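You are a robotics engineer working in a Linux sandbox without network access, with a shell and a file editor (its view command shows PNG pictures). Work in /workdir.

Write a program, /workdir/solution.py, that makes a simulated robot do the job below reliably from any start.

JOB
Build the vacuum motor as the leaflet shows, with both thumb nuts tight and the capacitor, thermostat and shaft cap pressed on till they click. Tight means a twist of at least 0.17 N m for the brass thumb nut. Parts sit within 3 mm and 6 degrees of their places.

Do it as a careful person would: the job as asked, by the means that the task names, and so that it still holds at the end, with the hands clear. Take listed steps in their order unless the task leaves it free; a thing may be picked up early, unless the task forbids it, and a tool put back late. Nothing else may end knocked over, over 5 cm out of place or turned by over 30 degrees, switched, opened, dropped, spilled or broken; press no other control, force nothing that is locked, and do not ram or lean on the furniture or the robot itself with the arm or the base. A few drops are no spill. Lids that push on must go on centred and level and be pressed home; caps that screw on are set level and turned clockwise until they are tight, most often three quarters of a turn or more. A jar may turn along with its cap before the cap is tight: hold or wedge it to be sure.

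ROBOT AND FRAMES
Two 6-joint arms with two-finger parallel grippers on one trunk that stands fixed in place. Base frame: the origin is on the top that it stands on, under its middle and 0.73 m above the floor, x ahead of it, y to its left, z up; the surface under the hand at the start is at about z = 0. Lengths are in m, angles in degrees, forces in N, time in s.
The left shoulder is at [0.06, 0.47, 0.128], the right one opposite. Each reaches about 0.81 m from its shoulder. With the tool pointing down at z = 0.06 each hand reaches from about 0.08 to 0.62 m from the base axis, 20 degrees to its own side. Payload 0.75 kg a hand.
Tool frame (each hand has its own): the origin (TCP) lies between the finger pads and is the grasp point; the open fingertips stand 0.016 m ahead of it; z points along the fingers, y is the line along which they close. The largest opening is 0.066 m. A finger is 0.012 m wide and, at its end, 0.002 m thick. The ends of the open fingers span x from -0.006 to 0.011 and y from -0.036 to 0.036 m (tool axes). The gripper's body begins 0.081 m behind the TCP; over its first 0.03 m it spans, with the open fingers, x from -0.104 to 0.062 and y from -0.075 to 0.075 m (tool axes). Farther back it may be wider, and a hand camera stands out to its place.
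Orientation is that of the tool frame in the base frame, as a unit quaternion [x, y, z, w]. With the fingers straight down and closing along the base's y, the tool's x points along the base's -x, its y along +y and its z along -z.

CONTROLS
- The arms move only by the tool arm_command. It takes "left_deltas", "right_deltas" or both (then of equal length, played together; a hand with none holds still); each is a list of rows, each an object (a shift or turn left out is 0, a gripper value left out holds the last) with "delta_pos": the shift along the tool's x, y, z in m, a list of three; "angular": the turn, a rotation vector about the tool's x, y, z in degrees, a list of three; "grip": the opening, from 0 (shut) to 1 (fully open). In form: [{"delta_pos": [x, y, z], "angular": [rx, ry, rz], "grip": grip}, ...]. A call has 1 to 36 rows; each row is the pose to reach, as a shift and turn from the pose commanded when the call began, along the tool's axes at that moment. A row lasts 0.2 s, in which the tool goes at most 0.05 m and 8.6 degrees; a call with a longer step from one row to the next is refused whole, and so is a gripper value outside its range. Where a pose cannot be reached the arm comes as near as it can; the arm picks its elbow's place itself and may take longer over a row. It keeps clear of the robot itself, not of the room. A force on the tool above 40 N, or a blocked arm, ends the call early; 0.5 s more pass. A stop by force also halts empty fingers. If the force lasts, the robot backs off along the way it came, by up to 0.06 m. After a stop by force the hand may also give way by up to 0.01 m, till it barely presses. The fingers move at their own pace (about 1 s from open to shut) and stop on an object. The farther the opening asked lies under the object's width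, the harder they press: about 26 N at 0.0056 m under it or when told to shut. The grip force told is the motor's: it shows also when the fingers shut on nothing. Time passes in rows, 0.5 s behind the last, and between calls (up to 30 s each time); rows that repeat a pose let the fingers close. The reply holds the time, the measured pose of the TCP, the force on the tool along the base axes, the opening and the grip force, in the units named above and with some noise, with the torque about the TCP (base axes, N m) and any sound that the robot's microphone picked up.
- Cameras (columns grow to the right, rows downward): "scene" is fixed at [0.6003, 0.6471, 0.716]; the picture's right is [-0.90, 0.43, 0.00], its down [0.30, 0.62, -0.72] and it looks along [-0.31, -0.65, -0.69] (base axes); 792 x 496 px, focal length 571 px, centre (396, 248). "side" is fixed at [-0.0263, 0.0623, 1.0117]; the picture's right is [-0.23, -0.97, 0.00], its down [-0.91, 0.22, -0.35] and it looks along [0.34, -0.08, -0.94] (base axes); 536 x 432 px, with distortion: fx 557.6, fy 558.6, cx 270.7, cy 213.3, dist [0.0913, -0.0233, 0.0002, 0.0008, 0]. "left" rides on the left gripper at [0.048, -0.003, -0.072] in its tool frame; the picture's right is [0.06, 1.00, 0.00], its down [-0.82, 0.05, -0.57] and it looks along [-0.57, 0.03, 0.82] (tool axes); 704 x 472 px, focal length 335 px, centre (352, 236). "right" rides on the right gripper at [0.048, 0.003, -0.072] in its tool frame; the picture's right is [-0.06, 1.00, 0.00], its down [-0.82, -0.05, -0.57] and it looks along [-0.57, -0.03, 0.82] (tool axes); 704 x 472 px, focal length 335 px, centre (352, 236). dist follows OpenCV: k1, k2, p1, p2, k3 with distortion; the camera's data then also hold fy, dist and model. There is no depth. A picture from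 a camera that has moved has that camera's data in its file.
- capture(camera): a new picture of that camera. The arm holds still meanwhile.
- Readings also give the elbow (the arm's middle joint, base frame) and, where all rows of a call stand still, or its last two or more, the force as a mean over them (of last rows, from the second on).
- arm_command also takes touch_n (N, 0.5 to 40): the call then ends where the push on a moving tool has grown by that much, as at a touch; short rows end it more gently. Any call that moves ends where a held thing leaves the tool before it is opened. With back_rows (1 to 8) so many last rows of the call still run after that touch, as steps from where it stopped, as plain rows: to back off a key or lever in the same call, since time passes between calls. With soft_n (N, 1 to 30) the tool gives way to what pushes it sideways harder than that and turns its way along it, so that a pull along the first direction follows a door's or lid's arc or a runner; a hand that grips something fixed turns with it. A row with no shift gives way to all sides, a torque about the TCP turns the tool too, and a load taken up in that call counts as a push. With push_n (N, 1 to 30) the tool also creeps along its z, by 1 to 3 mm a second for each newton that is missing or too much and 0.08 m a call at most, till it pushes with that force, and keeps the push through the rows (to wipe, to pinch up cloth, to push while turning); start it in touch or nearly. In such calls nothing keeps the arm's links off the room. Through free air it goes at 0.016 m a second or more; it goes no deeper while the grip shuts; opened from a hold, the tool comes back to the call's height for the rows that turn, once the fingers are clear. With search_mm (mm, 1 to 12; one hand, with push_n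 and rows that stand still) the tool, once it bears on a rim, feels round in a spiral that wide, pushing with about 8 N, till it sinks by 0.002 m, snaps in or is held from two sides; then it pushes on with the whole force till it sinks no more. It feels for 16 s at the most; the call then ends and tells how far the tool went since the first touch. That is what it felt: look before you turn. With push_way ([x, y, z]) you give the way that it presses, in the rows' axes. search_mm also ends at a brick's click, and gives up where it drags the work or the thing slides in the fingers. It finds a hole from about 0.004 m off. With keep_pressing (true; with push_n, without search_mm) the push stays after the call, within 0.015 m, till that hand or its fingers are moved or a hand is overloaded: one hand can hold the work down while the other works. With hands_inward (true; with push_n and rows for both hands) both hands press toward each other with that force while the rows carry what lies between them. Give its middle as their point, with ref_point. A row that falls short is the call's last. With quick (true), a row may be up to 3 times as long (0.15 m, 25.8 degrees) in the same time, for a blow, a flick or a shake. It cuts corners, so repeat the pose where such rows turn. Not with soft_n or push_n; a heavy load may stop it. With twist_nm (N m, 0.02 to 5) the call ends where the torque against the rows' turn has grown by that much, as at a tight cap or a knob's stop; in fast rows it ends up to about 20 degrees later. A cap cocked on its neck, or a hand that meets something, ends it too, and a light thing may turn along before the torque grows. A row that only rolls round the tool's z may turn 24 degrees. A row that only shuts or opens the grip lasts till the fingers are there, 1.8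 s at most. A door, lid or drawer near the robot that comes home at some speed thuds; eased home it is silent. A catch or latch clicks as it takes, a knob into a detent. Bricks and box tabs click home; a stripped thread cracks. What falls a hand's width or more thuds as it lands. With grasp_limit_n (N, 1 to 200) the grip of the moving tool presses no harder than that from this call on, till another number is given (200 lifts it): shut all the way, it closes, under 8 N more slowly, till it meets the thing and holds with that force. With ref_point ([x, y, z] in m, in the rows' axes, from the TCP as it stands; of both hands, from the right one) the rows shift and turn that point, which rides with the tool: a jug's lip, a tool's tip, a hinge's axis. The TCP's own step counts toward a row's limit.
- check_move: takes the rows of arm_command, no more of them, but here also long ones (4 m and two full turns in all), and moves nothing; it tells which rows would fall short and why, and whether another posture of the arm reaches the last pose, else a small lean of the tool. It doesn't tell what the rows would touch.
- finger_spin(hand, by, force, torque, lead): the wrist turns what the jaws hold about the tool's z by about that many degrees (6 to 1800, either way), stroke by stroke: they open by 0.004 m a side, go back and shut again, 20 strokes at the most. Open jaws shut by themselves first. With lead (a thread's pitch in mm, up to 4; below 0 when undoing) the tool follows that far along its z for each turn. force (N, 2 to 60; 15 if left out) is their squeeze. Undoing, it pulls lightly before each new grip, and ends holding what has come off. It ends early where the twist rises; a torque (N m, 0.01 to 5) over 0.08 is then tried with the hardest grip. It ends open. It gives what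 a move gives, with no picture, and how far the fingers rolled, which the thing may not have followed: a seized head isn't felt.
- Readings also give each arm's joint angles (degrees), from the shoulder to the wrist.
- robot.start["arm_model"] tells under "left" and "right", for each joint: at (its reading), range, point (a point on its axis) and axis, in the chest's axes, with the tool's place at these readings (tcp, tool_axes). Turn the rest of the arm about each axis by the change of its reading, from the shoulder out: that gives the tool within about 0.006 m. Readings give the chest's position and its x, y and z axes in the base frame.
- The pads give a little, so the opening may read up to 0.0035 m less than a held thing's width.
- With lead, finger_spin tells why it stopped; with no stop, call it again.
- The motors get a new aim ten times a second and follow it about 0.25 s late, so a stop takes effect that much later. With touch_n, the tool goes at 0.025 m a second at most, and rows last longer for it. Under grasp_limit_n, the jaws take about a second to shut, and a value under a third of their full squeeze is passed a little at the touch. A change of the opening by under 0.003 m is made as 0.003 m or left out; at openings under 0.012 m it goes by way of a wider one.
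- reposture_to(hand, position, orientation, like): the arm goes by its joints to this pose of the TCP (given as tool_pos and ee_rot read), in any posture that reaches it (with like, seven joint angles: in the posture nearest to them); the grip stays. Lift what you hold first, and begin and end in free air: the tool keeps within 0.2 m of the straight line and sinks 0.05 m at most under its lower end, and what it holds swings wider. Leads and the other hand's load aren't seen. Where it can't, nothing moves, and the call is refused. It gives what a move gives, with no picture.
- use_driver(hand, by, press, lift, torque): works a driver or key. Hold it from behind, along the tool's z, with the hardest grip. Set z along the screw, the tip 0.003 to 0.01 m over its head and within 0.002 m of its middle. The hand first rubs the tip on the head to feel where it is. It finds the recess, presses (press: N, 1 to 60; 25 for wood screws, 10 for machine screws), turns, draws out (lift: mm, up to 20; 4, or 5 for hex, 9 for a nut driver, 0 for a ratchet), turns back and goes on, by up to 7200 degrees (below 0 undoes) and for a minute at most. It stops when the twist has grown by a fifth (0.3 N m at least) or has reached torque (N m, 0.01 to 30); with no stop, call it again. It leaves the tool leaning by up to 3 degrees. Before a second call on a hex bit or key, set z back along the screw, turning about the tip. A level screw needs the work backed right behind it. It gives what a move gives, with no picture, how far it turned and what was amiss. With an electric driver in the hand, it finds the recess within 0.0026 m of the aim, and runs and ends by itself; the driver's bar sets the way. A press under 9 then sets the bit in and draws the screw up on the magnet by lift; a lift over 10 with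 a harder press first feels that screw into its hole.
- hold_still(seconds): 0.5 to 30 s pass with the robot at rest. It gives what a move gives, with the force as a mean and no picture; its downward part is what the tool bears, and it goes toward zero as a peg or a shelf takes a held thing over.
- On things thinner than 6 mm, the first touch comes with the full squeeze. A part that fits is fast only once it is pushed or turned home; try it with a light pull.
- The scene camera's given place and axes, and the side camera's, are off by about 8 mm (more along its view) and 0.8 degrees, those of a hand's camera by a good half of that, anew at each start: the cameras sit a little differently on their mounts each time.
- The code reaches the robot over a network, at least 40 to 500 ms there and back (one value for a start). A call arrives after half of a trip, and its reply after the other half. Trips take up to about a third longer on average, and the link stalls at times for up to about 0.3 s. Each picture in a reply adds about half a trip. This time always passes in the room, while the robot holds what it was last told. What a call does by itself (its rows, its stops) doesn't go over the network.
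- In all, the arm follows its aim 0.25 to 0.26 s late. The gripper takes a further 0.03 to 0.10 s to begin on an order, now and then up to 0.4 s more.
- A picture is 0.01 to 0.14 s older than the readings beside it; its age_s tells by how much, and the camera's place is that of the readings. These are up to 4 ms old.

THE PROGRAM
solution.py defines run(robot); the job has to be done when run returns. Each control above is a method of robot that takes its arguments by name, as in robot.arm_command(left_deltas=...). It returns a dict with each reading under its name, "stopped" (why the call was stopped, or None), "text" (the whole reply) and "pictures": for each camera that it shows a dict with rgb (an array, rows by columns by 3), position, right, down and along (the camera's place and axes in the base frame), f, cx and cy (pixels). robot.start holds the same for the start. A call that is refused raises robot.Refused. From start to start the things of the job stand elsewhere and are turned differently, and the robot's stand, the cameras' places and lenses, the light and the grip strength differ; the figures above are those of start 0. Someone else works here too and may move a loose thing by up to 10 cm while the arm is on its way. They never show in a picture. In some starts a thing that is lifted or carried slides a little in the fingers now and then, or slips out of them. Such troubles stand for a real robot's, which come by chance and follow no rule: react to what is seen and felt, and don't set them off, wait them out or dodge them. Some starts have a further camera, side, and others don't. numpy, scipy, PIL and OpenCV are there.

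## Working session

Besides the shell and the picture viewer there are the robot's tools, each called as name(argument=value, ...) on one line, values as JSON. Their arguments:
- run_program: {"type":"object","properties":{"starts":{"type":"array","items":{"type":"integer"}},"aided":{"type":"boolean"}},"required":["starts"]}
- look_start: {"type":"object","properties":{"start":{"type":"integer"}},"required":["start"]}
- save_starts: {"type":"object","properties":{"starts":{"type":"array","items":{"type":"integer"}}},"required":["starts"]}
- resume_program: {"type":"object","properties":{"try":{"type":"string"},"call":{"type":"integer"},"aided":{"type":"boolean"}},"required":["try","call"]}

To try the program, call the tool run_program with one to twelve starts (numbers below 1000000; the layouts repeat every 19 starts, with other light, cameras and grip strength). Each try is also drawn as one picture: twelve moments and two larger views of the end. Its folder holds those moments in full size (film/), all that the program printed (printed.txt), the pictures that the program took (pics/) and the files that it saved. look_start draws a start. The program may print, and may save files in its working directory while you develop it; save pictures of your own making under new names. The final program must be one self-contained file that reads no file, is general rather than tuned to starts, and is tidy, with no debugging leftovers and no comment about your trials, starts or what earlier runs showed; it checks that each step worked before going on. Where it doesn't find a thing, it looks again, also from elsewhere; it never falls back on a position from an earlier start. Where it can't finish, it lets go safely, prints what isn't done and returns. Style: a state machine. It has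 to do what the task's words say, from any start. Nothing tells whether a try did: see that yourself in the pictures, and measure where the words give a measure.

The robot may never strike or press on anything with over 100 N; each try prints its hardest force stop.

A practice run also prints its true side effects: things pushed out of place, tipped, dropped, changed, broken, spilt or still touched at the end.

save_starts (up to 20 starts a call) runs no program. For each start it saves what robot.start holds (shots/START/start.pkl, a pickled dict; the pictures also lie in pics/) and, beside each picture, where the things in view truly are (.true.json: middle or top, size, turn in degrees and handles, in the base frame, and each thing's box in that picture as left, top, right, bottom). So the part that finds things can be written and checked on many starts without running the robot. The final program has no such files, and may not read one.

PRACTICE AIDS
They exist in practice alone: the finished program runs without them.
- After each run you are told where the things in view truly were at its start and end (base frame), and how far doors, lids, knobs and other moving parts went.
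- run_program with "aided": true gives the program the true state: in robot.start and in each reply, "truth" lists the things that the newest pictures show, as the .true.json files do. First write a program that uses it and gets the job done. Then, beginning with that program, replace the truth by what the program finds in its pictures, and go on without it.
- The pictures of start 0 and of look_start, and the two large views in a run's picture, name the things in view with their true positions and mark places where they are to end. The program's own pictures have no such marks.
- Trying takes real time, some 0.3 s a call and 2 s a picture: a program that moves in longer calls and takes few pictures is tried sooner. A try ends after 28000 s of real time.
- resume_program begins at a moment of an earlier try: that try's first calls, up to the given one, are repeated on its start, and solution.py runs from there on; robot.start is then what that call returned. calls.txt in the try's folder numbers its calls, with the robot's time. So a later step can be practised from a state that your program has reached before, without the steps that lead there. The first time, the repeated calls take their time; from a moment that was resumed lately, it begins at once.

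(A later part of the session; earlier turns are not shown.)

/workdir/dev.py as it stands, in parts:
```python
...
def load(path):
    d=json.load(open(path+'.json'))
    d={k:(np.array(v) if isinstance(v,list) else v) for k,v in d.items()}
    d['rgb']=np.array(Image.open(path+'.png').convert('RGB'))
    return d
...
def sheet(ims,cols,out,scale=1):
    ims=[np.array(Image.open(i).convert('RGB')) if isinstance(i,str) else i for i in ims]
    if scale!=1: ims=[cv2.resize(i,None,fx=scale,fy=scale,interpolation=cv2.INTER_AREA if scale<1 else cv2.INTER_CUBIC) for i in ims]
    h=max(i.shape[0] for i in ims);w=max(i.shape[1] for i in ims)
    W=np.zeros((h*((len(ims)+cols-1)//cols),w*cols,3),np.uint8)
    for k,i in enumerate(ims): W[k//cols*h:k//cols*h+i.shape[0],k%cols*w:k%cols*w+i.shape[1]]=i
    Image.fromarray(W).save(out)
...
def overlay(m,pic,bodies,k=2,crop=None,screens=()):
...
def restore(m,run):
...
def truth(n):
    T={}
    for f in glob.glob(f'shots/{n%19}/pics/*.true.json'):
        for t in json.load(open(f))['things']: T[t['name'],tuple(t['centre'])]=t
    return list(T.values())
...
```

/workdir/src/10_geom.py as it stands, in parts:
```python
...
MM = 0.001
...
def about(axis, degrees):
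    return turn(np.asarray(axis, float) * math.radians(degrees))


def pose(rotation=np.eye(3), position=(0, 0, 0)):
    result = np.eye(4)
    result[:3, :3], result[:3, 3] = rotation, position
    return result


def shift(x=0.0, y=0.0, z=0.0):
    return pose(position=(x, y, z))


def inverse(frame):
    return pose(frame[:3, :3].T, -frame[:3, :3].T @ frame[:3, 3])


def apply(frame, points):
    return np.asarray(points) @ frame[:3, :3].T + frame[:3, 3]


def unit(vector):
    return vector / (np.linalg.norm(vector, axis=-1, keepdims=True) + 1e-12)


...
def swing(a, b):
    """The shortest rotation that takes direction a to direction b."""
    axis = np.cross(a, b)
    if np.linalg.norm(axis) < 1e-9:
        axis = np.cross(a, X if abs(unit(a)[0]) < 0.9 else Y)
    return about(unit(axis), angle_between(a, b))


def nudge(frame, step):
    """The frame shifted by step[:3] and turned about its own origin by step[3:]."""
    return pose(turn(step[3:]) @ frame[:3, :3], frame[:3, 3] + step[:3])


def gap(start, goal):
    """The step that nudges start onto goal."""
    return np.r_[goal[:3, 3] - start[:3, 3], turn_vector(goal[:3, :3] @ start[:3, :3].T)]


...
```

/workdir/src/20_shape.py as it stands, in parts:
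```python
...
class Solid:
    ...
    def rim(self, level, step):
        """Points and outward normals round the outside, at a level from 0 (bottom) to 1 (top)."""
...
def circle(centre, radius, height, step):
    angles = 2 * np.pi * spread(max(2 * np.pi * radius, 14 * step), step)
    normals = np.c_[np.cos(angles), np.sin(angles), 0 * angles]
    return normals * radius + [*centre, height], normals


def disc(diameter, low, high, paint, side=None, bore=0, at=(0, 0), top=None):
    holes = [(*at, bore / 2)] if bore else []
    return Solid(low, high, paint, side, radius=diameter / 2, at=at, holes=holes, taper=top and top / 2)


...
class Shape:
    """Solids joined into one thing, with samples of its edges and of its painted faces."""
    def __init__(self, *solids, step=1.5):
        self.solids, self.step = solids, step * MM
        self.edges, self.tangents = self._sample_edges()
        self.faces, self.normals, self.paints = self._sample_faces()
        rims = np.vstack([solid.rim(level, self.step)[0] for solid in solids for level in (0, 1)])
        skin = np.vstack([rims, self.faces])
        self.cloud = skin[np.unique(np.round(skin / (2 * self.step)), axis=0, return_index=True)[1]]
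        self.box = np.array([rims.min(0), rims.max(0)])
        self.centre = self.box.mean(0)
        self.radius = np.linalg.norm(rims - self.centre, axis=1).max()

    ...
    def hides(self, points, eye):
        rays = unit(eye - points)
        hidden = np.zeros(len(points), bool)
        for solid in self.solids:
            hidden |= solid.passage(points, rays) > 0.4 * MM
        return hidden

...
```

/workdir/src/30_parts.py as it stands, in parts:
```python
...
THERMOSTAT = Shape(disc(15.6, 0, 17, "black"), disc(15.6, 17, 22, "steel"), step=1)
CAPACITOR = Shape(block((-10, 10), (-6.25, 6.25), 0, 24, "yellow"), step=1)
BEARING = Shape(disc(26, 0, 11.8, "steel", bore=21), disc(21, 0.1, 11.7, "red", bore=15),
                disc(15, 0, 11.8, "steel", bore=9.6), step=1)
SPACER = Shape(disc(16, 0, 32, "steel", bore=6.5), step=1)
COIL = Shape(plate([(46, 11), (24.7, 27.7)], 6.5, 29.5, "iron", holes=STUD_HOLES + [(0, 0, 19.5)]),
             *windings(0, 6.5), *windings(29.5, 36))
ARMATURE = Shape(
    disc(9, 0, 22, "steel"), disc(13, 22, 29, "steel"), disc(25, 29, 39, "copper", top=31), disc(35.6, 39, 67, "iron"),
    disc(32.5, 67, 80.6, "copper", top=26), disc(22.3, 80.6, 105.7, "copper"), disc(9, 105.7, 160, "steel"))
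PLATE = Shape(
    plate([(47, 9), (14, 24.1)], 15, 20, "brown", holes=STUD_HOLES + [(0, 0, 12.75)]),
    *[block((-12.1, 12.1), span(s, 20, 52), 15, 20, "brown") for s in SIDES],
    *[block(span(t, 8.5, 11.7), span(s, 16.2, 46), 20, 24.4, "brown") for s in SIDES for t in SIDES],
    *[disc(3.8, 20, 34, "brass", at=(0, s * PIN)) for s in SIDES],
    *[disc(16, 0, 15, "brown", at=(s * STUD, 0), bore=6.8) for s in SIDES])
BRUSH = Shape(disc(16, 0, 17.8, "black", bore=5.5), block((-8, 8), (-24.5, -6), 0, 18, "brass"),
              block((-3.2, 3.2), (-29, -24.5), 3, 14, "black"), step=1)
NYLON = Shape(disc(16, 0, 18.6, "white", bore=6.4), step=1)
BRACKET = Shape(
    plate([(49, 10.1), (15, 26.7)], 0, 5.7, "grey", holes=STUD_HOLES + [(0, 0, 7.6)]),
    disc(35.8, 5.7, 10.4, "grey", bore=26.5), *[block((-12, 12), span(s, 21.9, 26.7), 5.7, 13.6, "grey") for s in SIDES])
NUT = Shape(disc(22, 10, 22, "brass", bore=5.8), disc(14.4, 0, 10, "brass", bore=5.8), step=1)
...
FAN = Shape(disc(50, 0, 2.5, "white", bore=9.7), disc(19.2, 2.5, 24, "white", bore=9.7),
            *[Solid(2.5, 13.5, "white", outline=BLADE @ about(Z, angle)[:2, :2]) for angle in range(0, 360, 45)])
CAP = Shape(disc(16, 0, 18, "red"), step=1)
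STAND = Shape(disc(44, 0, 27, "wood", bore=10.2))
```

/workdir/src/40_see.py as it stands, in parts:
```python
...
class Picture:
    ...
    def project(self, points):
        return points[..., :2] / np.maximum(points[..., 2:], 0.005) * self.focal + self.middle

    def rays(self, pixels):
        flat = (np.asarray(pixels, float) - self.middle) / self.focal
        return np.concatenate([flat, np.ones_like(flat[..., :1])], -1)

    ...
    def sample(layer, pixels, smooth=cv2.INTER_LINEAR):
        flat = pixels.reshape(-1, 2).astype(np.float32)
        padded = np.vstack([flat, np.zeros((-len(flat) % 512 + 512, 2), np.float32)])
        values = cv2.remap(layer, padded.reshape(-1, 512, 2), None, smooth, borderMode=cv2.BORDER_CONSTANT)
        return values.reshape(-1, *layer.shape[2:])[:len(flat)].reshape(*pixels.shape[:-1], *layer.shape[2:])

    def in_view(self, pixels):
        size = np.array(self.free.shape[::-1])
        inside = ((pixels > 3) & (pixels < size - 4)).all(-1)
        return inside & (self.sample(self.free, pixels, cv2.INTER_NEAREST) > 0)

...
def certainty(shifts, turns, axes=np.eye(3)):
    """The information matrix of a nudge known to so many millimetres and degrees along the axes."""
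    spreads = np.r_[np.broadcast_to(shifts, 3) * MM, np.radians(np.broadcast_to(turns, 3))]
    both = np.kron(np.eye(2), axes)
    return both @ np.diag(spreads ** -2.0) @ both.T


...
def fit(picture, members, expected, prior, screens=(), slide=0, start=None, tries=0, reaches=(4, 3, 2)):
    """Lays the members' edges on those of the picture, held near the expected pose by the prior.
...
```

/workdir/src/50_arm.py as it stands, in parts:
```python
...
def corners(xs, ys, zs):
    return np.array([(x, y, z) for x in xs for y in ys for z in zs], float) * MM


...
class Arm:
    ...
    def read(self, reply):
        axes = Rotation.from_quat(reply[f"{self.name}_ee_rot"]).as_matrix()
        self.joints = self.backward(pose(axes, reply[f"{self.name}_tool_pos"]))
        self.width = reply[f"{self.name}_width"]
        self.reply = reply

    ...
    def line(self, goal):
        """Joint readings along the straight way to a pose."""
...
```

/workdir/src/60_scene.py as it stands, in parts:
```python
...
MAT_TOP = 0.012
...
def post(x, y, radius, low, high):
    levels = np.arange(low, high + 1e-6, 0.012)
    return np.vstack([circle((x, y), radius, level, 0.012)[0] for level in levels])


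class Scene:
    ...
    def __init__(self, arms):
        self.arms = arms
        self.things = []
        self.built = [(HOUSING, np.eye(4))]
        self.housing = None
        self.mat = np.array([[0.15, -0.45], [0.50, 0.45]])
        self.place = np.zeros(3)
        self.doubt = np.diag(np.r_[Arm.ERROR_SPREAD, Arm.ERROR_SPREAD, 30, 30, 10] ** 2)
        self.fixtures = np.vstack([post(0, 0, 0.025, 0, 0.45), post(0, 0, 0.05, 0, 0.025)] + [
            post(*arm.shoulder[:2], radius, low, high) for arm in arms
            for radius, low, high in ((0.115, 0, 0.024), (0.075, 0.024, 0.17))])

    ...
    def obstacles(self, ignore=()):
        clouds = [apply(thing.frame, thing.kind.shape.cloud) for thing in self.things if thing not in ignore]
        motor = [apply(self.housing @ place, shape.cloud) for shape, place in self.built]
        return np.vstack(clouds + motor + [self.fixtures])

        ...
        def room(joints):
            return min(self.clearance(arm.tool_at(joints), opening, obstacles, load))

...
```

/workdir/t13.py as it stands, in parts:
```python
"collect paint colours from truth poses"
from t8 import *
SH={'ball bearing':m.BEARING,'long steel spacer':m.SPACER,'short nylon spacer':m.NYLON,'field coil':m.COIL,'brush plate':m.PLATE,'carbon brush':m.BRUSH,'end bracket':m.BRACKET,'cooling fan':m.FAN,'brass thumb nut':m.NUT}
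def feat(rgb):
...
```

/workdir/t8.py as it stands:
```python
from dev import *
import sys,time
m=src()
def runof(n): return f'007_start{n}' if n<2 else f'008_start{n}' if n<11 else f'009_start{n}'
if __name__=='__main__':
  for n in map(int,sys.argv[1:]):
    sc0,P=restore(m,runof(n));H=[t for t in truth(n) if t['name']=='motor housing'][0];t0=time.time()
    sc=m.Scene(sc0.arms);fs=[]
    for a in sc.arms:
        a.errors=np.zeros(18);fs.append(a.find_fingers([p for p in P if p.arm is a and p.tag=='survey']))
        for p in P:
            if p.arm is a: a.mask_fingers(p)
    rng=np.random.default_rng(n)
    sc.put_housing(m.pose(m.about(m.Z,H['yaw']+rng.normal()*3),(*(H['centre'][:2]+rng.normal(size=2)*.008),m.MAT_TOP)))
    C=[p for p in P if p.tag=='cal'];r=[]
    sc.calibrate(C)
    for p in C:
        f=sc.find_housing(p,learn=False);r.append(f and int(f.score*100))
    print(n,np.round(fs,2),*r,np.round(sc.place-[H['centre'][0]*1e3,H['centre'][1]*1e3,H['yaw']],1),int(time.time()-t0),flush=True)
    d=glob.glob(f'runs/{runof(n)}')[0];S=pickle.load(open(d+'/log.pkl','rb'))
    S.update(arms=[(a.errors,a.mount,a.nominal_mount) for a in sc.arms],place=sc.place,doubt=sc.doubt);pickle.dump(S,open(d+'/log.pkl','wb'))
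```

View /workdir/v/a.png

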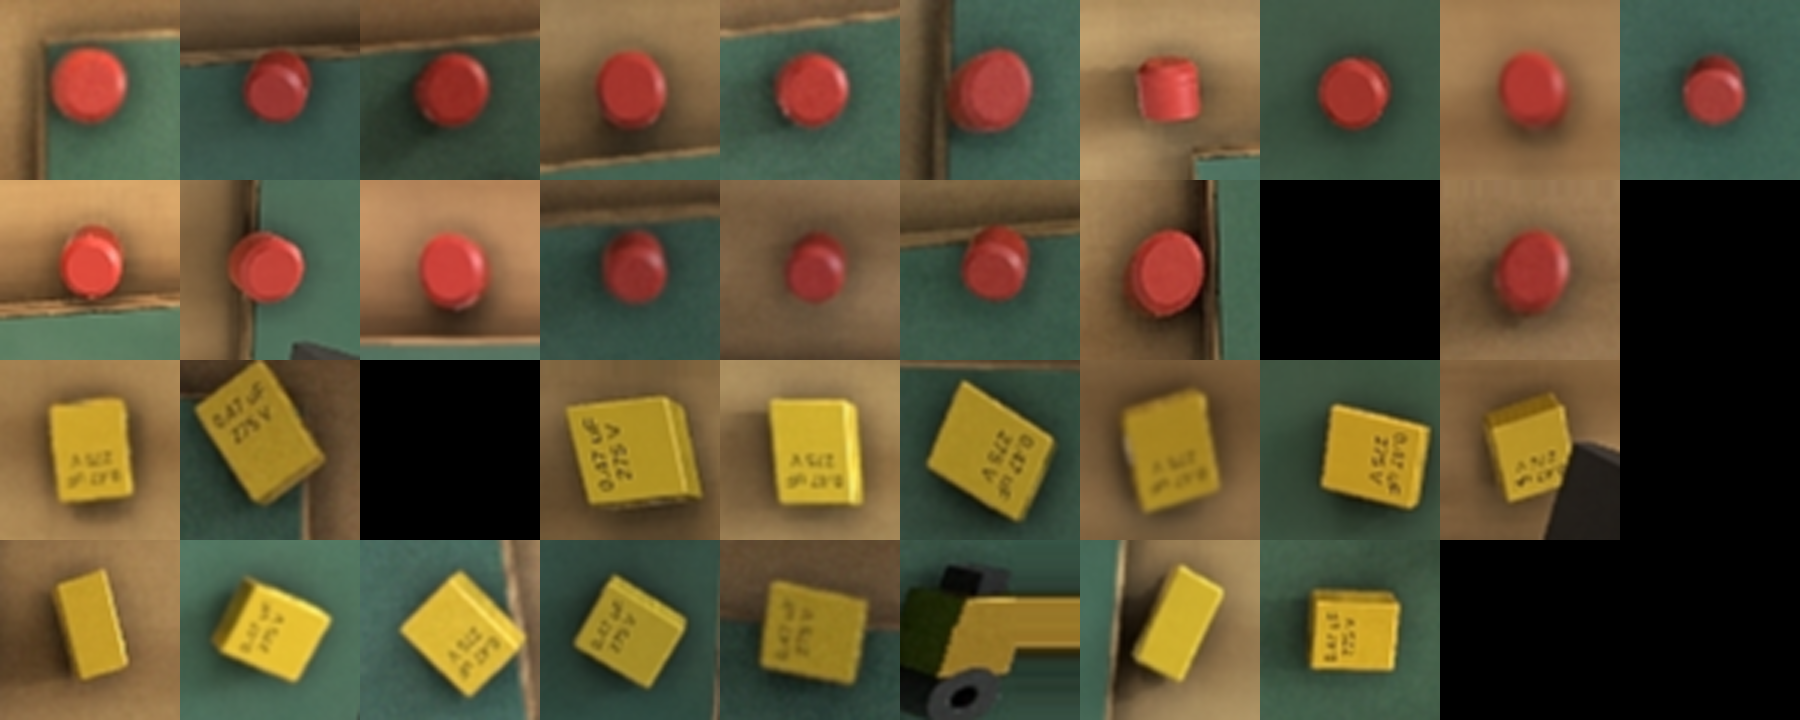

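```bash
cd /workdir && python3 - <<'E'
p='/workdir/src/30_parts.py';s=open(p).read()
s=s.replace('CAP = Shape(disc(16, 0, 18, "red"), step=1)','CAP = Shape(disc(20, 0, 13, "red", bore=9.6), disc(20, 13, 16, "red"), disc(20, 16, 18, "red", top=16.5), step=1)')
open(p,'w').write(s)
E
cat > t14.py <<'E'
"collect paint colours from truth poses"
from t8 import *
SH={'ball bearing':m.BEARING,'long steel spacer':m.SPACER,'short nylon spacer':m.NYLON,'field coil':m.COIL,'brush plate':m.PLATE,'carbon brush':m.BRUSH,'end bracket':m.BRACKET,'cooling fan':m.FAN,'brass thumb nut':m.NUT,'motor housing':m.HOUSING,'armature':m.ARMATURE}
def feat(rgb):
    l=np.log(rgb+10.);return np.stack([l[...,0]-l[...,1],l[...,2]-l[...,1],l.mean(-1)],-1)
RGB=np.array([[62,87,72],[141,112,74.]]);D={}
for n in range(19):
    sc,P=restore(m,runof(n));T=truth(n)
    for p in P:
        if p.tag!='survey': continue
        im=cv2.GaussianBlur(p.rgb.astype('f'),(0,0),.8);c=feat(im)
        v,u=np.mgrid[:472,:704];C=p.camera;d=p.rays(np.dstack([u,v]))@C[:3,:3].T;W=C[:3,3]+d*((.01-C[2,3])/np.minimum(d[...,2:],-1e-3))
        ok=(p.free>0)&(W[...,0]>.07)&(W[...,0]<.45)&(abs(W[...,1])<.55)
        g=ok&(c[...,0]<-.18)&(c[...,1]<.1);w=ok&(c[...,0]>.1)&(c[...,0]<.35)&(c[...,1]<-.2)&(c[...,1]>-.55)
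        gain=np.median(np.vstack([RGB[0]/im[g],RGB[1]/im[w]]),0);im*=gain;c=feat(im)
        add=lambda k,x:D.setdefault(k,[]).append(x)
        bg=ok.astype('uint8')
        for t in T:
            sh=SH[t['name']];R=m.about(m.Z,t['yaw'])
            if t['name']=='armature': Rs=[m.about(m.Z,a)@m.about(m.Y,90) for a in t['yaw']+np.arange(4)*90]
            else: Rs=[R]
            best=None
            for R in Rs:
                F=m.pose(R,t['centre'])@m.shift(*-sh.centre);ex=m.inverse(C)@F;px=p.project(m.apply(ex,sh.cloud))
                if p.in_view(px).mean()<.7 or (t['tilt']>3 and t['name']!='armature'): continue
                f=m.fit(p,[(sh,np.eye(4))],ex,m.certainty((8,8,.5),(.5,.5,5),C[:3,:3].T),slide=16)
                if best is None or f.score>best.score: best=f
            if best and best.score>.52:
                fr=best.frame;eye=m.inverse(fr)[:3,3];cos=(sh.normals*m.unit(eye-sh.faces)).sum(1);px=p.project(m.apply(fr,sh.faces))
                keep=(np.random.rand(len(cos))<cos*min(1,300/len(cos)))&p.in_view(px);keep[keep]=~sh.hides(sh.faces[keep],eye)
                for k in set(sh.paints): add((t['name'].split()[-1],k),p.sample(c,px[keep&(sh.paints==k)]) if (keep&(sh.paints==k)).any() else np.zeros((0,3)))
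        for name,M,lo in(('cap',(c[...,0]>.65)&(abs(c[...,1])<.25),11),('cond',(c[...,1]<-.9)&(c[...,0]<.22)&(c[...,2]>4.2),13)):
            M=cv2.morphologyEx((M&ok).astype('uint8'),cv2.MORPH_OPEN,np.ones((lo,lo)));add((name,'x'),c[M>0][::5])
        for name,M in(('mat',g),('wood',w)):
            M=cv2.morphologyEx(cv2.morphologyEx(M.astype('uint8'),cv2.MORPH_OPEN,np.ones((15,15))),cv2.MORPH_CLOSE,np.ones((5,5)));add((name,'x'),c[M>0][::150])
D={k:np.vstack(v) for k,v in D.items()};pickle.dump(D,open('col.pkl','wb'))
out=[]
for k,x in D.items():
    im=np.full((200,300,3),255,'uint8');x=x[np.random.permutation(len(x))[:2500]]
    rgb=np.clip(np.exp(np.c_[x[:,0],0*x[:,0],x[:,1]]+(x[:,2]-(x[:,0]+x[:,1])/3)[:,None])-10,0,255)
    for (u,v,L),r in zip(x,rgb):
        cv2.circle(im,(int(50+u*75),int(60-v*75)),1,tuple(map(int,r)),-1);cv2.circle(im,(int(160+(L-2.8)*45),int(60-v*75)),1,tuple(map(int,r)),-1)
    cv2.line(im,(50,0),(50,200),(0,0,0));cv2.line(im,(0,60),(300,60),(0,0,0));cv2.putText(im,' '.join(k),(5,195),0,.5,(0,0,0));out.append(im)
sheet(out,6,'v/a.png')
E
python3 t14.py
```

```text
(no output)
```

View /workdir/v/a.png

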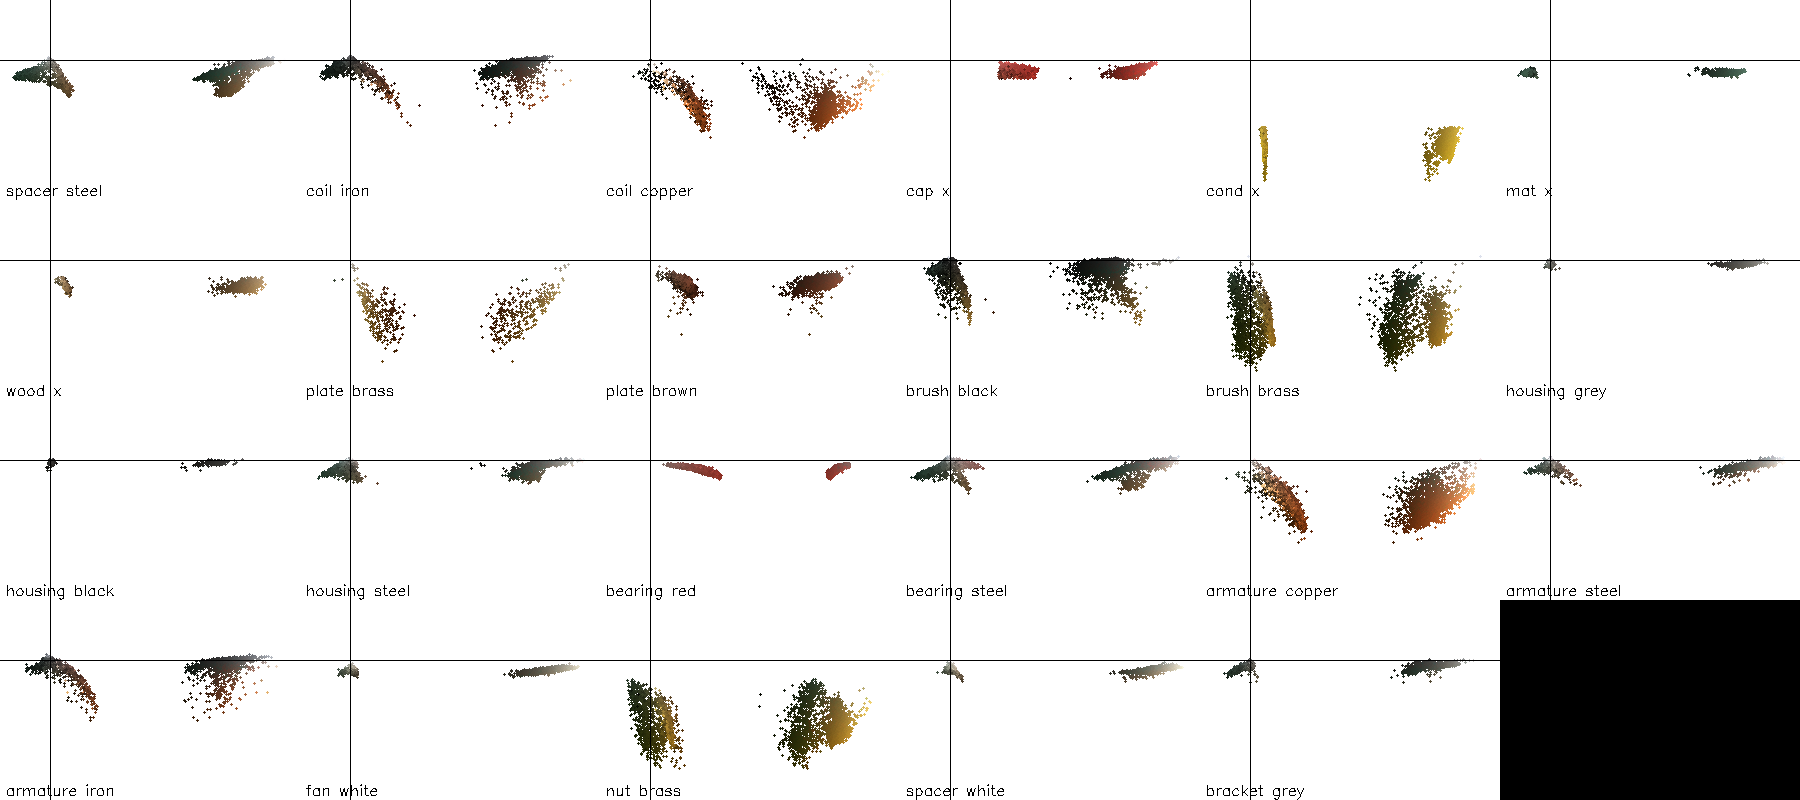

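```bash
cd /workdir && cat > t15.py <<'E'
import pickle,numpy as np
D=pickle.load(open('col.pkl','rb'))
def em(x,k):
    rng=np.random.default_rng(0);best=None
    x=x[rng.permutation(len(x))[:6000]]
    for t in range(6):
        mu=x[rng.choice(len(x),k)];sd=np.tile(x.std(0),(k,1));w=np.ones(k)/k
        for i in range(50):
            p=w*np.exp(-.5*(((x[:,None]-mu)/sd)**2).sum(2))/sd.prod(1);tot=p.sum(1,keepdims=True)+.25;r=p/tot
            w=r.sum(0)/r.sum();mu=r.T@x/r.sum(0)[:,None];sd=np.sqrt(np.maximum(r.T@x**2/r.sum(0)[:,None]-mu**2,0)+np.array([.025,.03,.12])**2)
        if best is None or np.log(tot).sum()>best[0]: best=np.log(tot).sum(),w,mu,sd
    return sorted(zip(*best[1:]),key=lambda c:-c[0])
G={'mat':(['mat x'],2),'wood':(['wood x'],2),'steel':(['spacer steel','bearing steel','armature steel'],3),'grey':(['housing grey','bracket grey'],2),'iron':(['coil iron','armature iron'],2),
'black':(['housing black','brush black'],2),'white':(['fan white','spacer white'],2),'copper':(['coil copper','armature copper'],3),'brown':(['plate brown'],2),'brass':(['nut brass','brush brass'],3),'yellow':(['cond x'],2),'red':(['cap x','bearing red'],3)}
s='PAINTS = {\n'
for name,(keys,k) in G.items():
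    xs=[D[tuple(q.split())] for q in keys];n=min(3000,max(map(len,xs)));x=np.vstack([a[np.random.default_rng(1).integers(len(a),size=n)] for a in xs])
    s+=f'    "{name}": ['+(',\n'+' '*(9+len(name))).join('('+', '.join(f'{v:.2f}' for v in [w,*mu,*sd])+')' for w,mu,sd in em(x,k))+'],\n'
print(s+'}')
E
python3 t15.py
```

```text
PAINTS = {
    "mat": [(0.98, -0.30, -0.17, 4.39, 0.04, 0.03, 0.17),
            (0.02, -0.24, -0.17, 3.94, 0.04, 0.05, 0.25)],
    "wood": [(0.98, 0.22, -0.37, 4.74, 0.03, 0.04, 0.18),
             (0.02, 0.22, -0.35, 4.28, 0.04, 0.06, 0.37)],
    "steel": [(0.65, 0.06, -0.06, 4.89, 0.08, 0.04, 0.25),
              (0.23, -0.25, -0.17, 4.10, 0.12, 0.05, 0.21),
              (0.12, 0.21, -0.36, 4.38, 0.05, 0.08, 0.19)],
    "grey": [(0.94, 0.02, -0.06, 4.65, 0.03, 0.03, 0.20),
             (0.06, -0.13, -0.11, 4.11, 0.07, 0.04, 0.20)],
    "iron": [(0.71, 0.01, -0.02, 4.31, 0.04, 0.04, 0.23),
             (0.29, 0.00, -0.13, 3.90, 0.21, 0.07, 0.37)],
    "black": [(0.73, 0.02, -0.04, 3.98, 0.04, 0.04, 0.23),
              (0.27, -0.08, -0.14, 3.69, 0.11, 0.09, 0.32)],
    "white": [(0.81, 0.04, -0.12, 5.01, 0.03, 0.04, 0.26),
              (0.19, 0.04, -0.16, 4.52, 0.05, 0.04, 0.23)],
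    "copper": [(0.43, 0.54, -0.56, 4.37, 0.06, 0.08, 0.29),
               (0.39, 0.65, -0.74, 4.15, 0.05, 0.09, 0.29),
               (0.18, 0.30, -0.34, 4.21, 0.14, 0.11, 0.68)],
    "brown": [(0.89, 0.48, -0.29, 4.27, 0.05, 0.05, 0.20),
              (0.11, 0.42, -0.34, 3.94, 0.13, 0.10, 0.33)],
    "brass": [(0.46, 0.27, -0.96, 4.51, 0.03, 0.10, 0.17),
              (0.39, -0.06, -0.83, 3.69, 0.12, 0.30, 0.25),
              (0.15, 0.19, -0.65, 4.47, 0.06, 0.12, 0.22)],
    "yellow": [(0.97, 0.19, -1.12, 4.75, 0.03, 0.09, 0.15),
               (0.03, 0.20, -1.37, 4.37, 0.03, 0.12, 0.16)],
    "red": [(0.71, 0.85, -0.14, 4.45, 0.12, 0.05, 0.16),
            (0.23, 0.56, -0.10, 4.59, 0.14, 0.04, 0.15),
            (0.06, 1.00, -0.17, 4.27, 0.08, 0.05, 0.22)],
}
```

```bash
cd /workdir && cat > src/35_kinds.py <<'E'
class Kind:
    """A sort of part.

    It looks the same after a turn by period about its z (0: by any angle) and, if it flips, upside down.
    It can rest with any of ups pointing up. keys are the paints that give it away.
    """

    def __init__(self, name, count, shape, keys, ups, period=0, flips=False):
        self.name, self.count, self.shape, self.keys = name, count, shape, keys
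        self.ups, self.period, self.flips = ups, period, flips

    def postures(self):
        """Rotations that cover all the ways in which it can rest on a level top."""
        step = 8 if self.shape.radius > 0.04 else 15
        for up in self.ups:
            full = (self.period or step) if abs(up[2]) > 0.99 else 180 if self.flips else 360
            for yaw in np.arange(0, full, step):
                yield about(Z, yaw) @ swing(up, Z)


class Thing:
    def __init__(self, kind, frame):
        self.kind, self.frame = kind, frame

    @property
    def centre(self):
        return apply(self.frame, self.kind.shape.centre)


KINDS = {kind.name: kind for kind in (
    Kind("thermostat", 1, THERMOSTAT, ("black", "steel"), (Z, -Z, X)),
    Kind("capacitor", 1, CAPACITOR, ("yellow",), (Z, X, Y), 180, True),
    Kind("bearing", 2, BEARING, ("red", "steel"), (Z, X), 0, True),
    Kind("steel spacer", 2, SPACER, ("steel",), (Z, X), 0, True),
    Kind("field coil", 1, COIL, ("copper",), (Z, Y), 180, True),
    Kind("armature", 1, ARMATURE, ("copper",), (X,)),
    Kind("brush plate", 1, PLATE, ("brown",), (Z, -Z), 180),
    Kind("brush", 2, BRUSH, ("brass",), (Z, -Z, X, -X), 360),
    Kind("nylon spacer", 2, NYLON, ("white",), (Z, X), 0, True),
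    Kind("end bracket", 1, BRACKET, ("grey",), (Z, -Z), 180),
    Kind("thumb nut", 2, NUT, ("brass",), (Z, -Z, X)),
    Kind("fan", 1, FAN, ("white",), (Z, -Z), 45),
    Kind("shaft cap", 1, CAP, ("red",), (Z, -Z, X)),
    Kind("stand", 1, STAND, ("wood",), (Z,)))}


E
cat > src/65_spot.py <<'E'


# ---------------------------------------------------------------- finding parts by their paint and outline

# Each paint is a mix of (share, means, spreads) over log red/green, log blue/green and log brightness.
PAINTS = {
    "mat": [(0.85, -0.30, -0.17, 4.39, 0.04, 0.035, 0.20), (0.15, -0.26, -0.16, 3.95, 0.05, 0.05, 0.35)],
    "wood": [(0.80, 0.22, -0.37, 4.74, 0.035, 0.05, 0.22), (0.20, 0.22, -0.36, 4.25, 0.04, 0.06, 0.40)],
    "steel": [(0.65, 0.05, -0.06, 4.89, 0.07, 0.04, 0.28), (0.20, -0.25, -0.17, 4.10, 0.12, 0.05, 0.21),
              (0.15, 0.21, -0.36, 4.38, 0.05, 0.08, 0.19)],
    "grey": [(0.90, 0.02, -0.06, 4.60, 0.035, 0.035, 0.25), (0.10, -0.13, -0.11, 4.11, 0.07, 0.04, 0.20)],
    "iron": [(0.71, 0.01, -0.02, 4.31, 0.04, 0.04, 0.23), (0.29, 0.00, -0.13, 3.90, 0.21, 0.07, 0.37)],
    "black": [(0.73, 0.02, -0.04, 3.98, 0.04, 0.04, 0.23), (0.27, -0.08, -0.14, 3.69, 0.11, 0.09, 0.32)],
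    "white": [(0.81, 0.04, -0.12, 5.05, 0.03, 0.04, 0.26), (0.19, 0.04, -0.16, 4.52, 0.05, 0.04, 0.23)],
    "copper": [(0.43, 0.54, -0.56, 4.37, 0.06, 0.08, 0.29), (0.39, 0.65, -0.74, 4.15, 0.05, 0.09, 0.29),
               (0.18, 0.30, -0.34, 4.21, 0.14, 0.11, 0.68)],
    "brown": [(0.89, 0.48, -0.29, 4.27, 0.05, 0.05, 0.20), (0.11, 0.42, -0.34, 3.94, 0.13, 0.10, 0.33)],
    "brass": [(0.46, 0.27, -0.96, 4.51, 0.03, 0.10, 0.17), (0.39, -0.06, -0.83, 3.69, 0.12, 0.30, 0.25),
              (0.15, 0.19, -0.65, 4.47, 0.06, 0.12, 0.22)],
    "yellow": [(0.85, 0.19, -1.10, 4.75, 0.03, 0.11, 0.18), (0.15, 0.20, -1.25, 4.35, 0.04, 0.18, 0.22)],
    "red": [(0.71, 0.85, -0.14, 4.45, 0.12, 0.05, 0.18), (0.23, 0.56, -0.10, 4.59, 0.14, 0.04, 0.18),
            (0.06, 1.00, -0.17, 4.27, 0.08, 0.05, 0.22)]}
PAINT_INDEX = {name: index for index, name in enumerate(PAINTS)}
MAT_RGB, WOOD_RGB = np.array([62, 87, 72]), np.array([141, 112, 74])


def hues(rgb):
    logs = np.log(rgb + 10)
    return np.stack([logs[..., 0] - logs[..., 1], logs[..., 2] - logs[..., 1], logs.mean(-1)], -1)


def paint_table():
    """The log likelihood of each paint for 64 levels of red, green and blue."""
    colours = hues(np.indices((64, 64, 64), np.float32).reshape(3, -1).T * 4 + 2)
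    table = [sum(mix[0] * np.exp(-0.5 * (((colours - mix[1:4]) / mix[4:]) ** 2).sum(1)) / (15.7 * np.prod(mix[4:]))
                 for mix in mixes) for mixes in PAINTS.values()]
    return np.log(np.array(table, np.float32).T + 0.25)


PAINT_TABLE = paint_table()


def on_level(picture, pixels, height):
    """Where the rays through pixels meet a level plane."""
    camera = picture.camera
    rays = picture.rays(pixels) @ camera[:3, :3].T
    return camera[:3, 3] + rays * (height - camera[2, 3]) / np.minimum(rays[..., 2:], -0.01)


def bench_view(picture):
    """The colours evened out by those of mat and table, each pixel's place on the bench, and the mat's pixels."""
    rgb = cv2.GaussianBlur(picture.rgb.astype(np.float32), (0, 0), 0.8)
    places = on_level(picture, np.indices(rgb.shape[:2])[::-1].transpose(1, 2, 0), MAT_TOP)
    red, blue, _ = np.moveaxis(hues(rgb), -1, 0)
    bench = (picture.free > 0) & (abs(places[..., 0] - 0.29) < 0.29) & (abs(places[..., 1]) < 0.6)
    green = bench & (red < -0.17) & (blue < 0.1)
    wooden = bench & (abs(red - 0.22) < 0.12) & (abs(blue + 0.38) < 0.17)
    gain = np.median(np.vstack([MAT_RGB / (rgb[green] + 0.1), WOOD_RGB / (rgb[wooden] + 0.1), np.ones(3)]), 0)
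    return np.clip(rgb * gain, 0, 255), places, green


def find_mat(pictures):
    """The mat's near right and far left corners."""
    points = []
    for picture in pictures:
        _, places, green = bench_view(picture)
        green = cv2.morphologyEx(green.astype(np.uint8), cv2.MORPH_OPEN, np.ones((7, 7), np.uint8)) > 0
        points.append(places[green & (np.linalg.norm(places - picture.camera[:3, 3], axis=2) < 0.38)][:, :2])
    return np.percentile(np.vstack(points), (0.05, 99.95), axis=0) + [[-0.001], [0.001]]


def paint_odds(picture, scene):
    """For each pixel and paint: how much likelier that paint is there than bare bench."""
    rgb, places, _ = bench_view(picture)
    likely = PAINT_TABLE[(rgb.astype(int) >> 2) @ [4096, 64, 1]]
    inside = np.minimum(places[..., :2] - scene.mat[0], scene.mat[1] - places[..., :2]).min(-1)
    bare = np.maximum(likely[..., 0] - 9 * (inside < -0.009), likely[..., 1] - 9 * (inside > 0.009))
    usable = (picture.free > 0) & (places[..., 0] < scene.mat[1, 0] + 0.015) & (places[..., 0] > 0) & (abs(places[..., 1]) < 0.6)
    return np.clip(likely - bare[..., None], -3, 3) * usable[..., None].astype(np.float32)


def blank_out(picture, odds, cloud):
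    """Takes no more notice of what the outline of a cloud of points covers."""
    seen = apply(inverse(picture.camera), cloud)
    seen = seen[seen[:, 2] > 0.03]
    if len(seen) > 2:
        covered = np.zeros(odds.shape[:2], np.uint8)
        cv2.fillConvexPoly(covered, cv2.convexHull(np.round(picture.project(seen)).astype(np.int32)), 1)
        odds[cv2.dilate(covered, np.ones((5, 5), np.uint8)) > 0] = 0


def painted_samples(shape, eye):
    """Face samples in sight of the eye, their paints, and the area in square millimetres that each stands for."""
    every = max(1, len(shape.faces) // 330)
    faces, normals = shape.faces[shape.shuffle[::every]], shape.normals[shape.shuffle[::every]]
    facing = (normals * unit(eye - faces)).sum(1)
    seen = facing > 0.1
    seen[seen] = ~shape.hides(faces[seen], eye)
    paints = np.array([PAINT_INDEX[paint] for paint in shape.paints[shape.shuffle[::every]][seen]])
    return faces[seen], paints, facing[seen] * every * (1.3 * shape.step / MM) ** 2


def paint_scores(picture, odds, samples, frames):
    """For each pose in the camera's frame, the summed odds of the samples' paints."""
    points, paints, areas = samples
    pixels = picture.project(points @ frames[:, :3, :3].transpose(0, 2, 1) + frames[:, None, :3, 3])
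    columns, rows = np.moveaxis(np.round(pixels).astype(int), -1, 0)
    height, width = odds.shape[:2]
    inside = (columns >= 0) & (columns < width) & (rows >= 0) & (rows < height)
    return (odds[rows.clip(0, height - 1), columns.clip(0, width - 1), paints] * inside) @ areas


class Sighting(Thing):
    """A part as one picture shows it: paint and score tell, from 0 to 1, how well colours and edges agree."""

    def __init__(self, kind, frame, paint, area, found):
        super().__init__(kind, frame)
        self.paint, self.score, self.shown = paint, found.score, found.shown
        self.quality = paint + 1.5 * (found.score - 0.45)
        self.merit = area * self.quality


def resting_poses(scene, kind, picture, pixel):
    """Poses in which a part may lie at a pixel: level, or propped on the mat's edge if that is near."""
    shape, spot_at = kind.shape, on_level(picture, pixel, 0.018)
    gaps = np.r_[spot_at[:2] - scene.mat[0], scene.mat[1] - spot_at[:2]]
    outward = (-X, -Y, X, Y)[np.argmin(gaps)]
    slants = (0, 16, 32, 48) if abs(gaps.min()) < min(shape.radius, 0.045) + 0.004 else (0,)
    for slant in slants:
        for rotation in kind.postures():
            rotation = about(np.cross(Z, outward), slant) @ rotation
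            height = -((shape.cloud - shape.centre) @ rotation[2]).min()
            floors = {0.0} if slant else {MAT_TOP * (gaps.min() > margin) for margin in (-0.005, 0.008)}
            for floor in floors:
                yield pose(rotation, on_level(picture, pixel, floor + height) - rotation @ shape.centre), slant


def sight(picture, odds, scene, kind, pixel):
    """The best way to explain what lies round a pixel as a part of that kind."""
    shape, view = kind.shape, inverse(picture.camera)
    line = np.linspace(-1, 1, 9) * (0.25 * shape.radius + 0.003)
    slides = np.array([shift(x, y) for x in line for y in line])
    trials = []
    for frame, slant in resting_poses(scene, kind, picture, pixel):
        samples = painted_samples(shape, inverse(view @ frame)[:3, 3])
        scores = paint_scores(picture, odds, samples, view @ slides @ frame)
        trials.append((scores.max() * (0.9 if slant else 1), slides[scores.argmax()] @ frame, slant, samples))
    chosen, sightings = [], []
    for score, frame, slant, samples in sorted(trials, key=lambda trial: -trial[0]):
        if score > 0.45 * samples[2].sum() and len(chosen) < 6 and all(
                np.linalg.norm(gap(frame, other)[3:]) > 0.25 or abs(frame[2, 3] - other[2, 3]) > 0.008 for other in chosen):
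            chosen.append(frame)
            sightings.append(refine(picture, odds, kind, frame, samples, slant))
    return max(sightings, key=lambda sighting: sighting.merit, default=None)


def refine(picture, odds, kind, frame, samples, slant):
    """Brings a rough pose onto the colours, then onto the edges."""
    shape, view, chance = kind.shape, inverse(picture.camera), np.random.default_rng(0)
    middle, centred = frame @ shift(*shape.centre), shift(*-shape.centre)
    tilt = 8 if slant else 0.7
    leeway = np.r_[np.array([1, 1, 0]) * (0.05 * shape.radius + MM), np.radians([tilt / 2, tilt / 2, 4])]
    for scale in (1, 0.6, 0.3):
        trials = np.array([middle] + [nudge(middle, step) for step in chance.normal(size=(40, 6)) * leeway * scale])
        middle = trials[paint_scores(picture, odds, samples, view @ trials @ centred).argmax()]
    prior = certainty((2.5, 2.5, 3 if slant else 1.5), (tilt, tilt, 5), view[:3, :3])
    found = fit(picture, [(shape, centred)], view @ middle, prior, reaches=(3, 2), tries=2)
    samples = painted_samples(shape, inverse(found.frame @ centred)[:3, 3])
    area = samples[2].sum()
    paint = paint_scores(picture, odds, samples, (found.frame @ centred)[None])[0] / area / 3
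    return Sighting(kind, picture.camera @ found.frame @ centred, paint, area * (0.92 if slant else 1), found)


def seeds(picture, odds, kind):
    """Pixels round which a kind's key paints are thick."""
    size = min(kind.shape.radius, 0.035) * picture.focal / picture.camera[2, 3]
    key = np.maximum(odds[..., [PAINT_INDEX[paint] for paint in kind.keys]].max(-1), 0)
    thick = cv2.GaussianBlur(key, (0, 0), 0.6 * size)
    peaks = (thick >= cv2.dilate(thick, np.ones((int(size) | 1,) * 2, np.uint8))) & (thick > 0.28)
    return np.argwhere(peaks)[:, ::-1].astype(float)


def overlap(a, b):
    """Whether two things claim the same room."""
    small, large = sorted((a, b), key=lambda thing: thing.kind.shape.radius)
    return np.linalg.norm((apply(large.frame, large.kind.shape.cloud) - small.centre) * [1, 1, 0.4], axis=1).min() < 0.008 + 0.1 * small.kind.shape.radius or \
        np.linalg.norm((large.centre - small.centre)[:2]) < 0.6 * min(large.kind.shape.radius, 0.035)


def spot(picture, scene, near=None, within=0.0):
    """The loose parts that a picture shows, or those of them within a distance of a point."""
    odds = paint_odds(picture, scene)
    for cloud in scene.fixtures + [apply(scene.housing @ place, shape.cloud[shape.cloud[:, 2] < 0.052]) for shape, place in scene.built]:
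        blank_out(picture, odds, cloud)
    sightings = []
    for kind in sorted(KINDS.values(), key=lambda kind: -kind.shape.radius):
        for pixel in seeds(picture, odds, kind):
            place = on_level(picture, pixel, 0.02)
            if np.linalg.norm(place - picture.camera[:3, 3]) > 0.42 or (near is not None and np.linalg.norm((place - near)[:2]) > within):
                continue
            sighting = sight(picture, odds, scene, kind, pixel)
            if sighting and sighting.quality > 0.15 and sighting.shown > 0.55:
                sightings.append(sighting)
    kept = []
    for sighting in sorted(sightings, key=lambda sighting: -sighting.merit):
        if not any(overlap(sighting, other) for other in kept):
            kept.append(sighting)
    return kept
E
python3 - <<'E'
p='/workdir/src/20_shape.py';s=open(p).read()
s=s.replace('''        rims = np.vstack([solid.rim(level, self.step)[0] for''','''        self.shuffle = np.random.default_rng(0).permutation(len(self.faces))
        rims = np.vstack([solid.rim(level, self.step)[0] for''')
open(p,'w').write(s)
p='/workdir/src/60_scene.py';s=open(p).read()
s=s.replace('''        self.fixtures = np.vstack([post(0, 0, 0.025, 0, 0.45), post(0, 0, 0.05, 0, 0.025)] + [
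            post(*arm.shoulder[:2], radius, low, high) for arm in arms
            for radius, low, high in ((0.115, 0, 0.024), (0.075, 0.024, 0.17))])''','''        self.fixtures = [post(0, 0, 0.025, 0, 0.45), post(0, 0, 0.055, 0, 0.025)] + [
            post(*arm.shoulder[:2], radius, low, high) for arm in arms
            for radius, low, high in ((0.115, 0, 0.024), (0.075, 0.024, 0.17))]''')
s=s.replace('clouds + motor + [self.fixtures]','clouds + motor + self.fixtures')
open(p,'w').write(s)
E
cat > t16.py <<'E'
from t8 import *
NAME={'ball bearing':'bearing','long steel spacer':'steel spacer','short nylon spacer':'nylon spacer','carbon brush':'brush','cooling fan':'fan','brass thumb nut':'thumb nut'}
def show(p,S,k=1):
    im=overlay(m,p,[([(s.kind.shape,np.eye(4))],m.inverse(p.camera)@s.frame) for s in S],k) if S else p.rgb.copy()
    for s in S:
        u,v=p.project(m.apply(m.inverse(p.camera),s.centre))*k;cv2.putText(im,f'{s.kind.name[:7]} {s.paint:.1f} {s.score:.2f}',(int(u)-30,int(v)+28),0,.42,(255,255,255),1,cv2.LINE_AA)
    return im
if __name__=='__main__':
    n=int(sys.argv[1]);sc,P=restore(m,runof(n));P=[p for p in P if p.tag=='survey'];sc.mat=m.find_mat(P);print(sc.mat.T.ravel());out=[]
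    for i in map(int,sys.argv[2:]):
        p=P[i];t=time.time();S=m.spot(p,sc);print(i,round(time.time()-t,1));out.append(show(p,S))
    sheet(out,2,'v/a.png')
E
python3 t16.py 8 1 4 5 7 12 15
```

```text
[ 0.2134  0.5136 -0.3877  0.3672]
1 6.5
4 13.0
5 3.3
7 11.0
12 7.4
15 7.6
```

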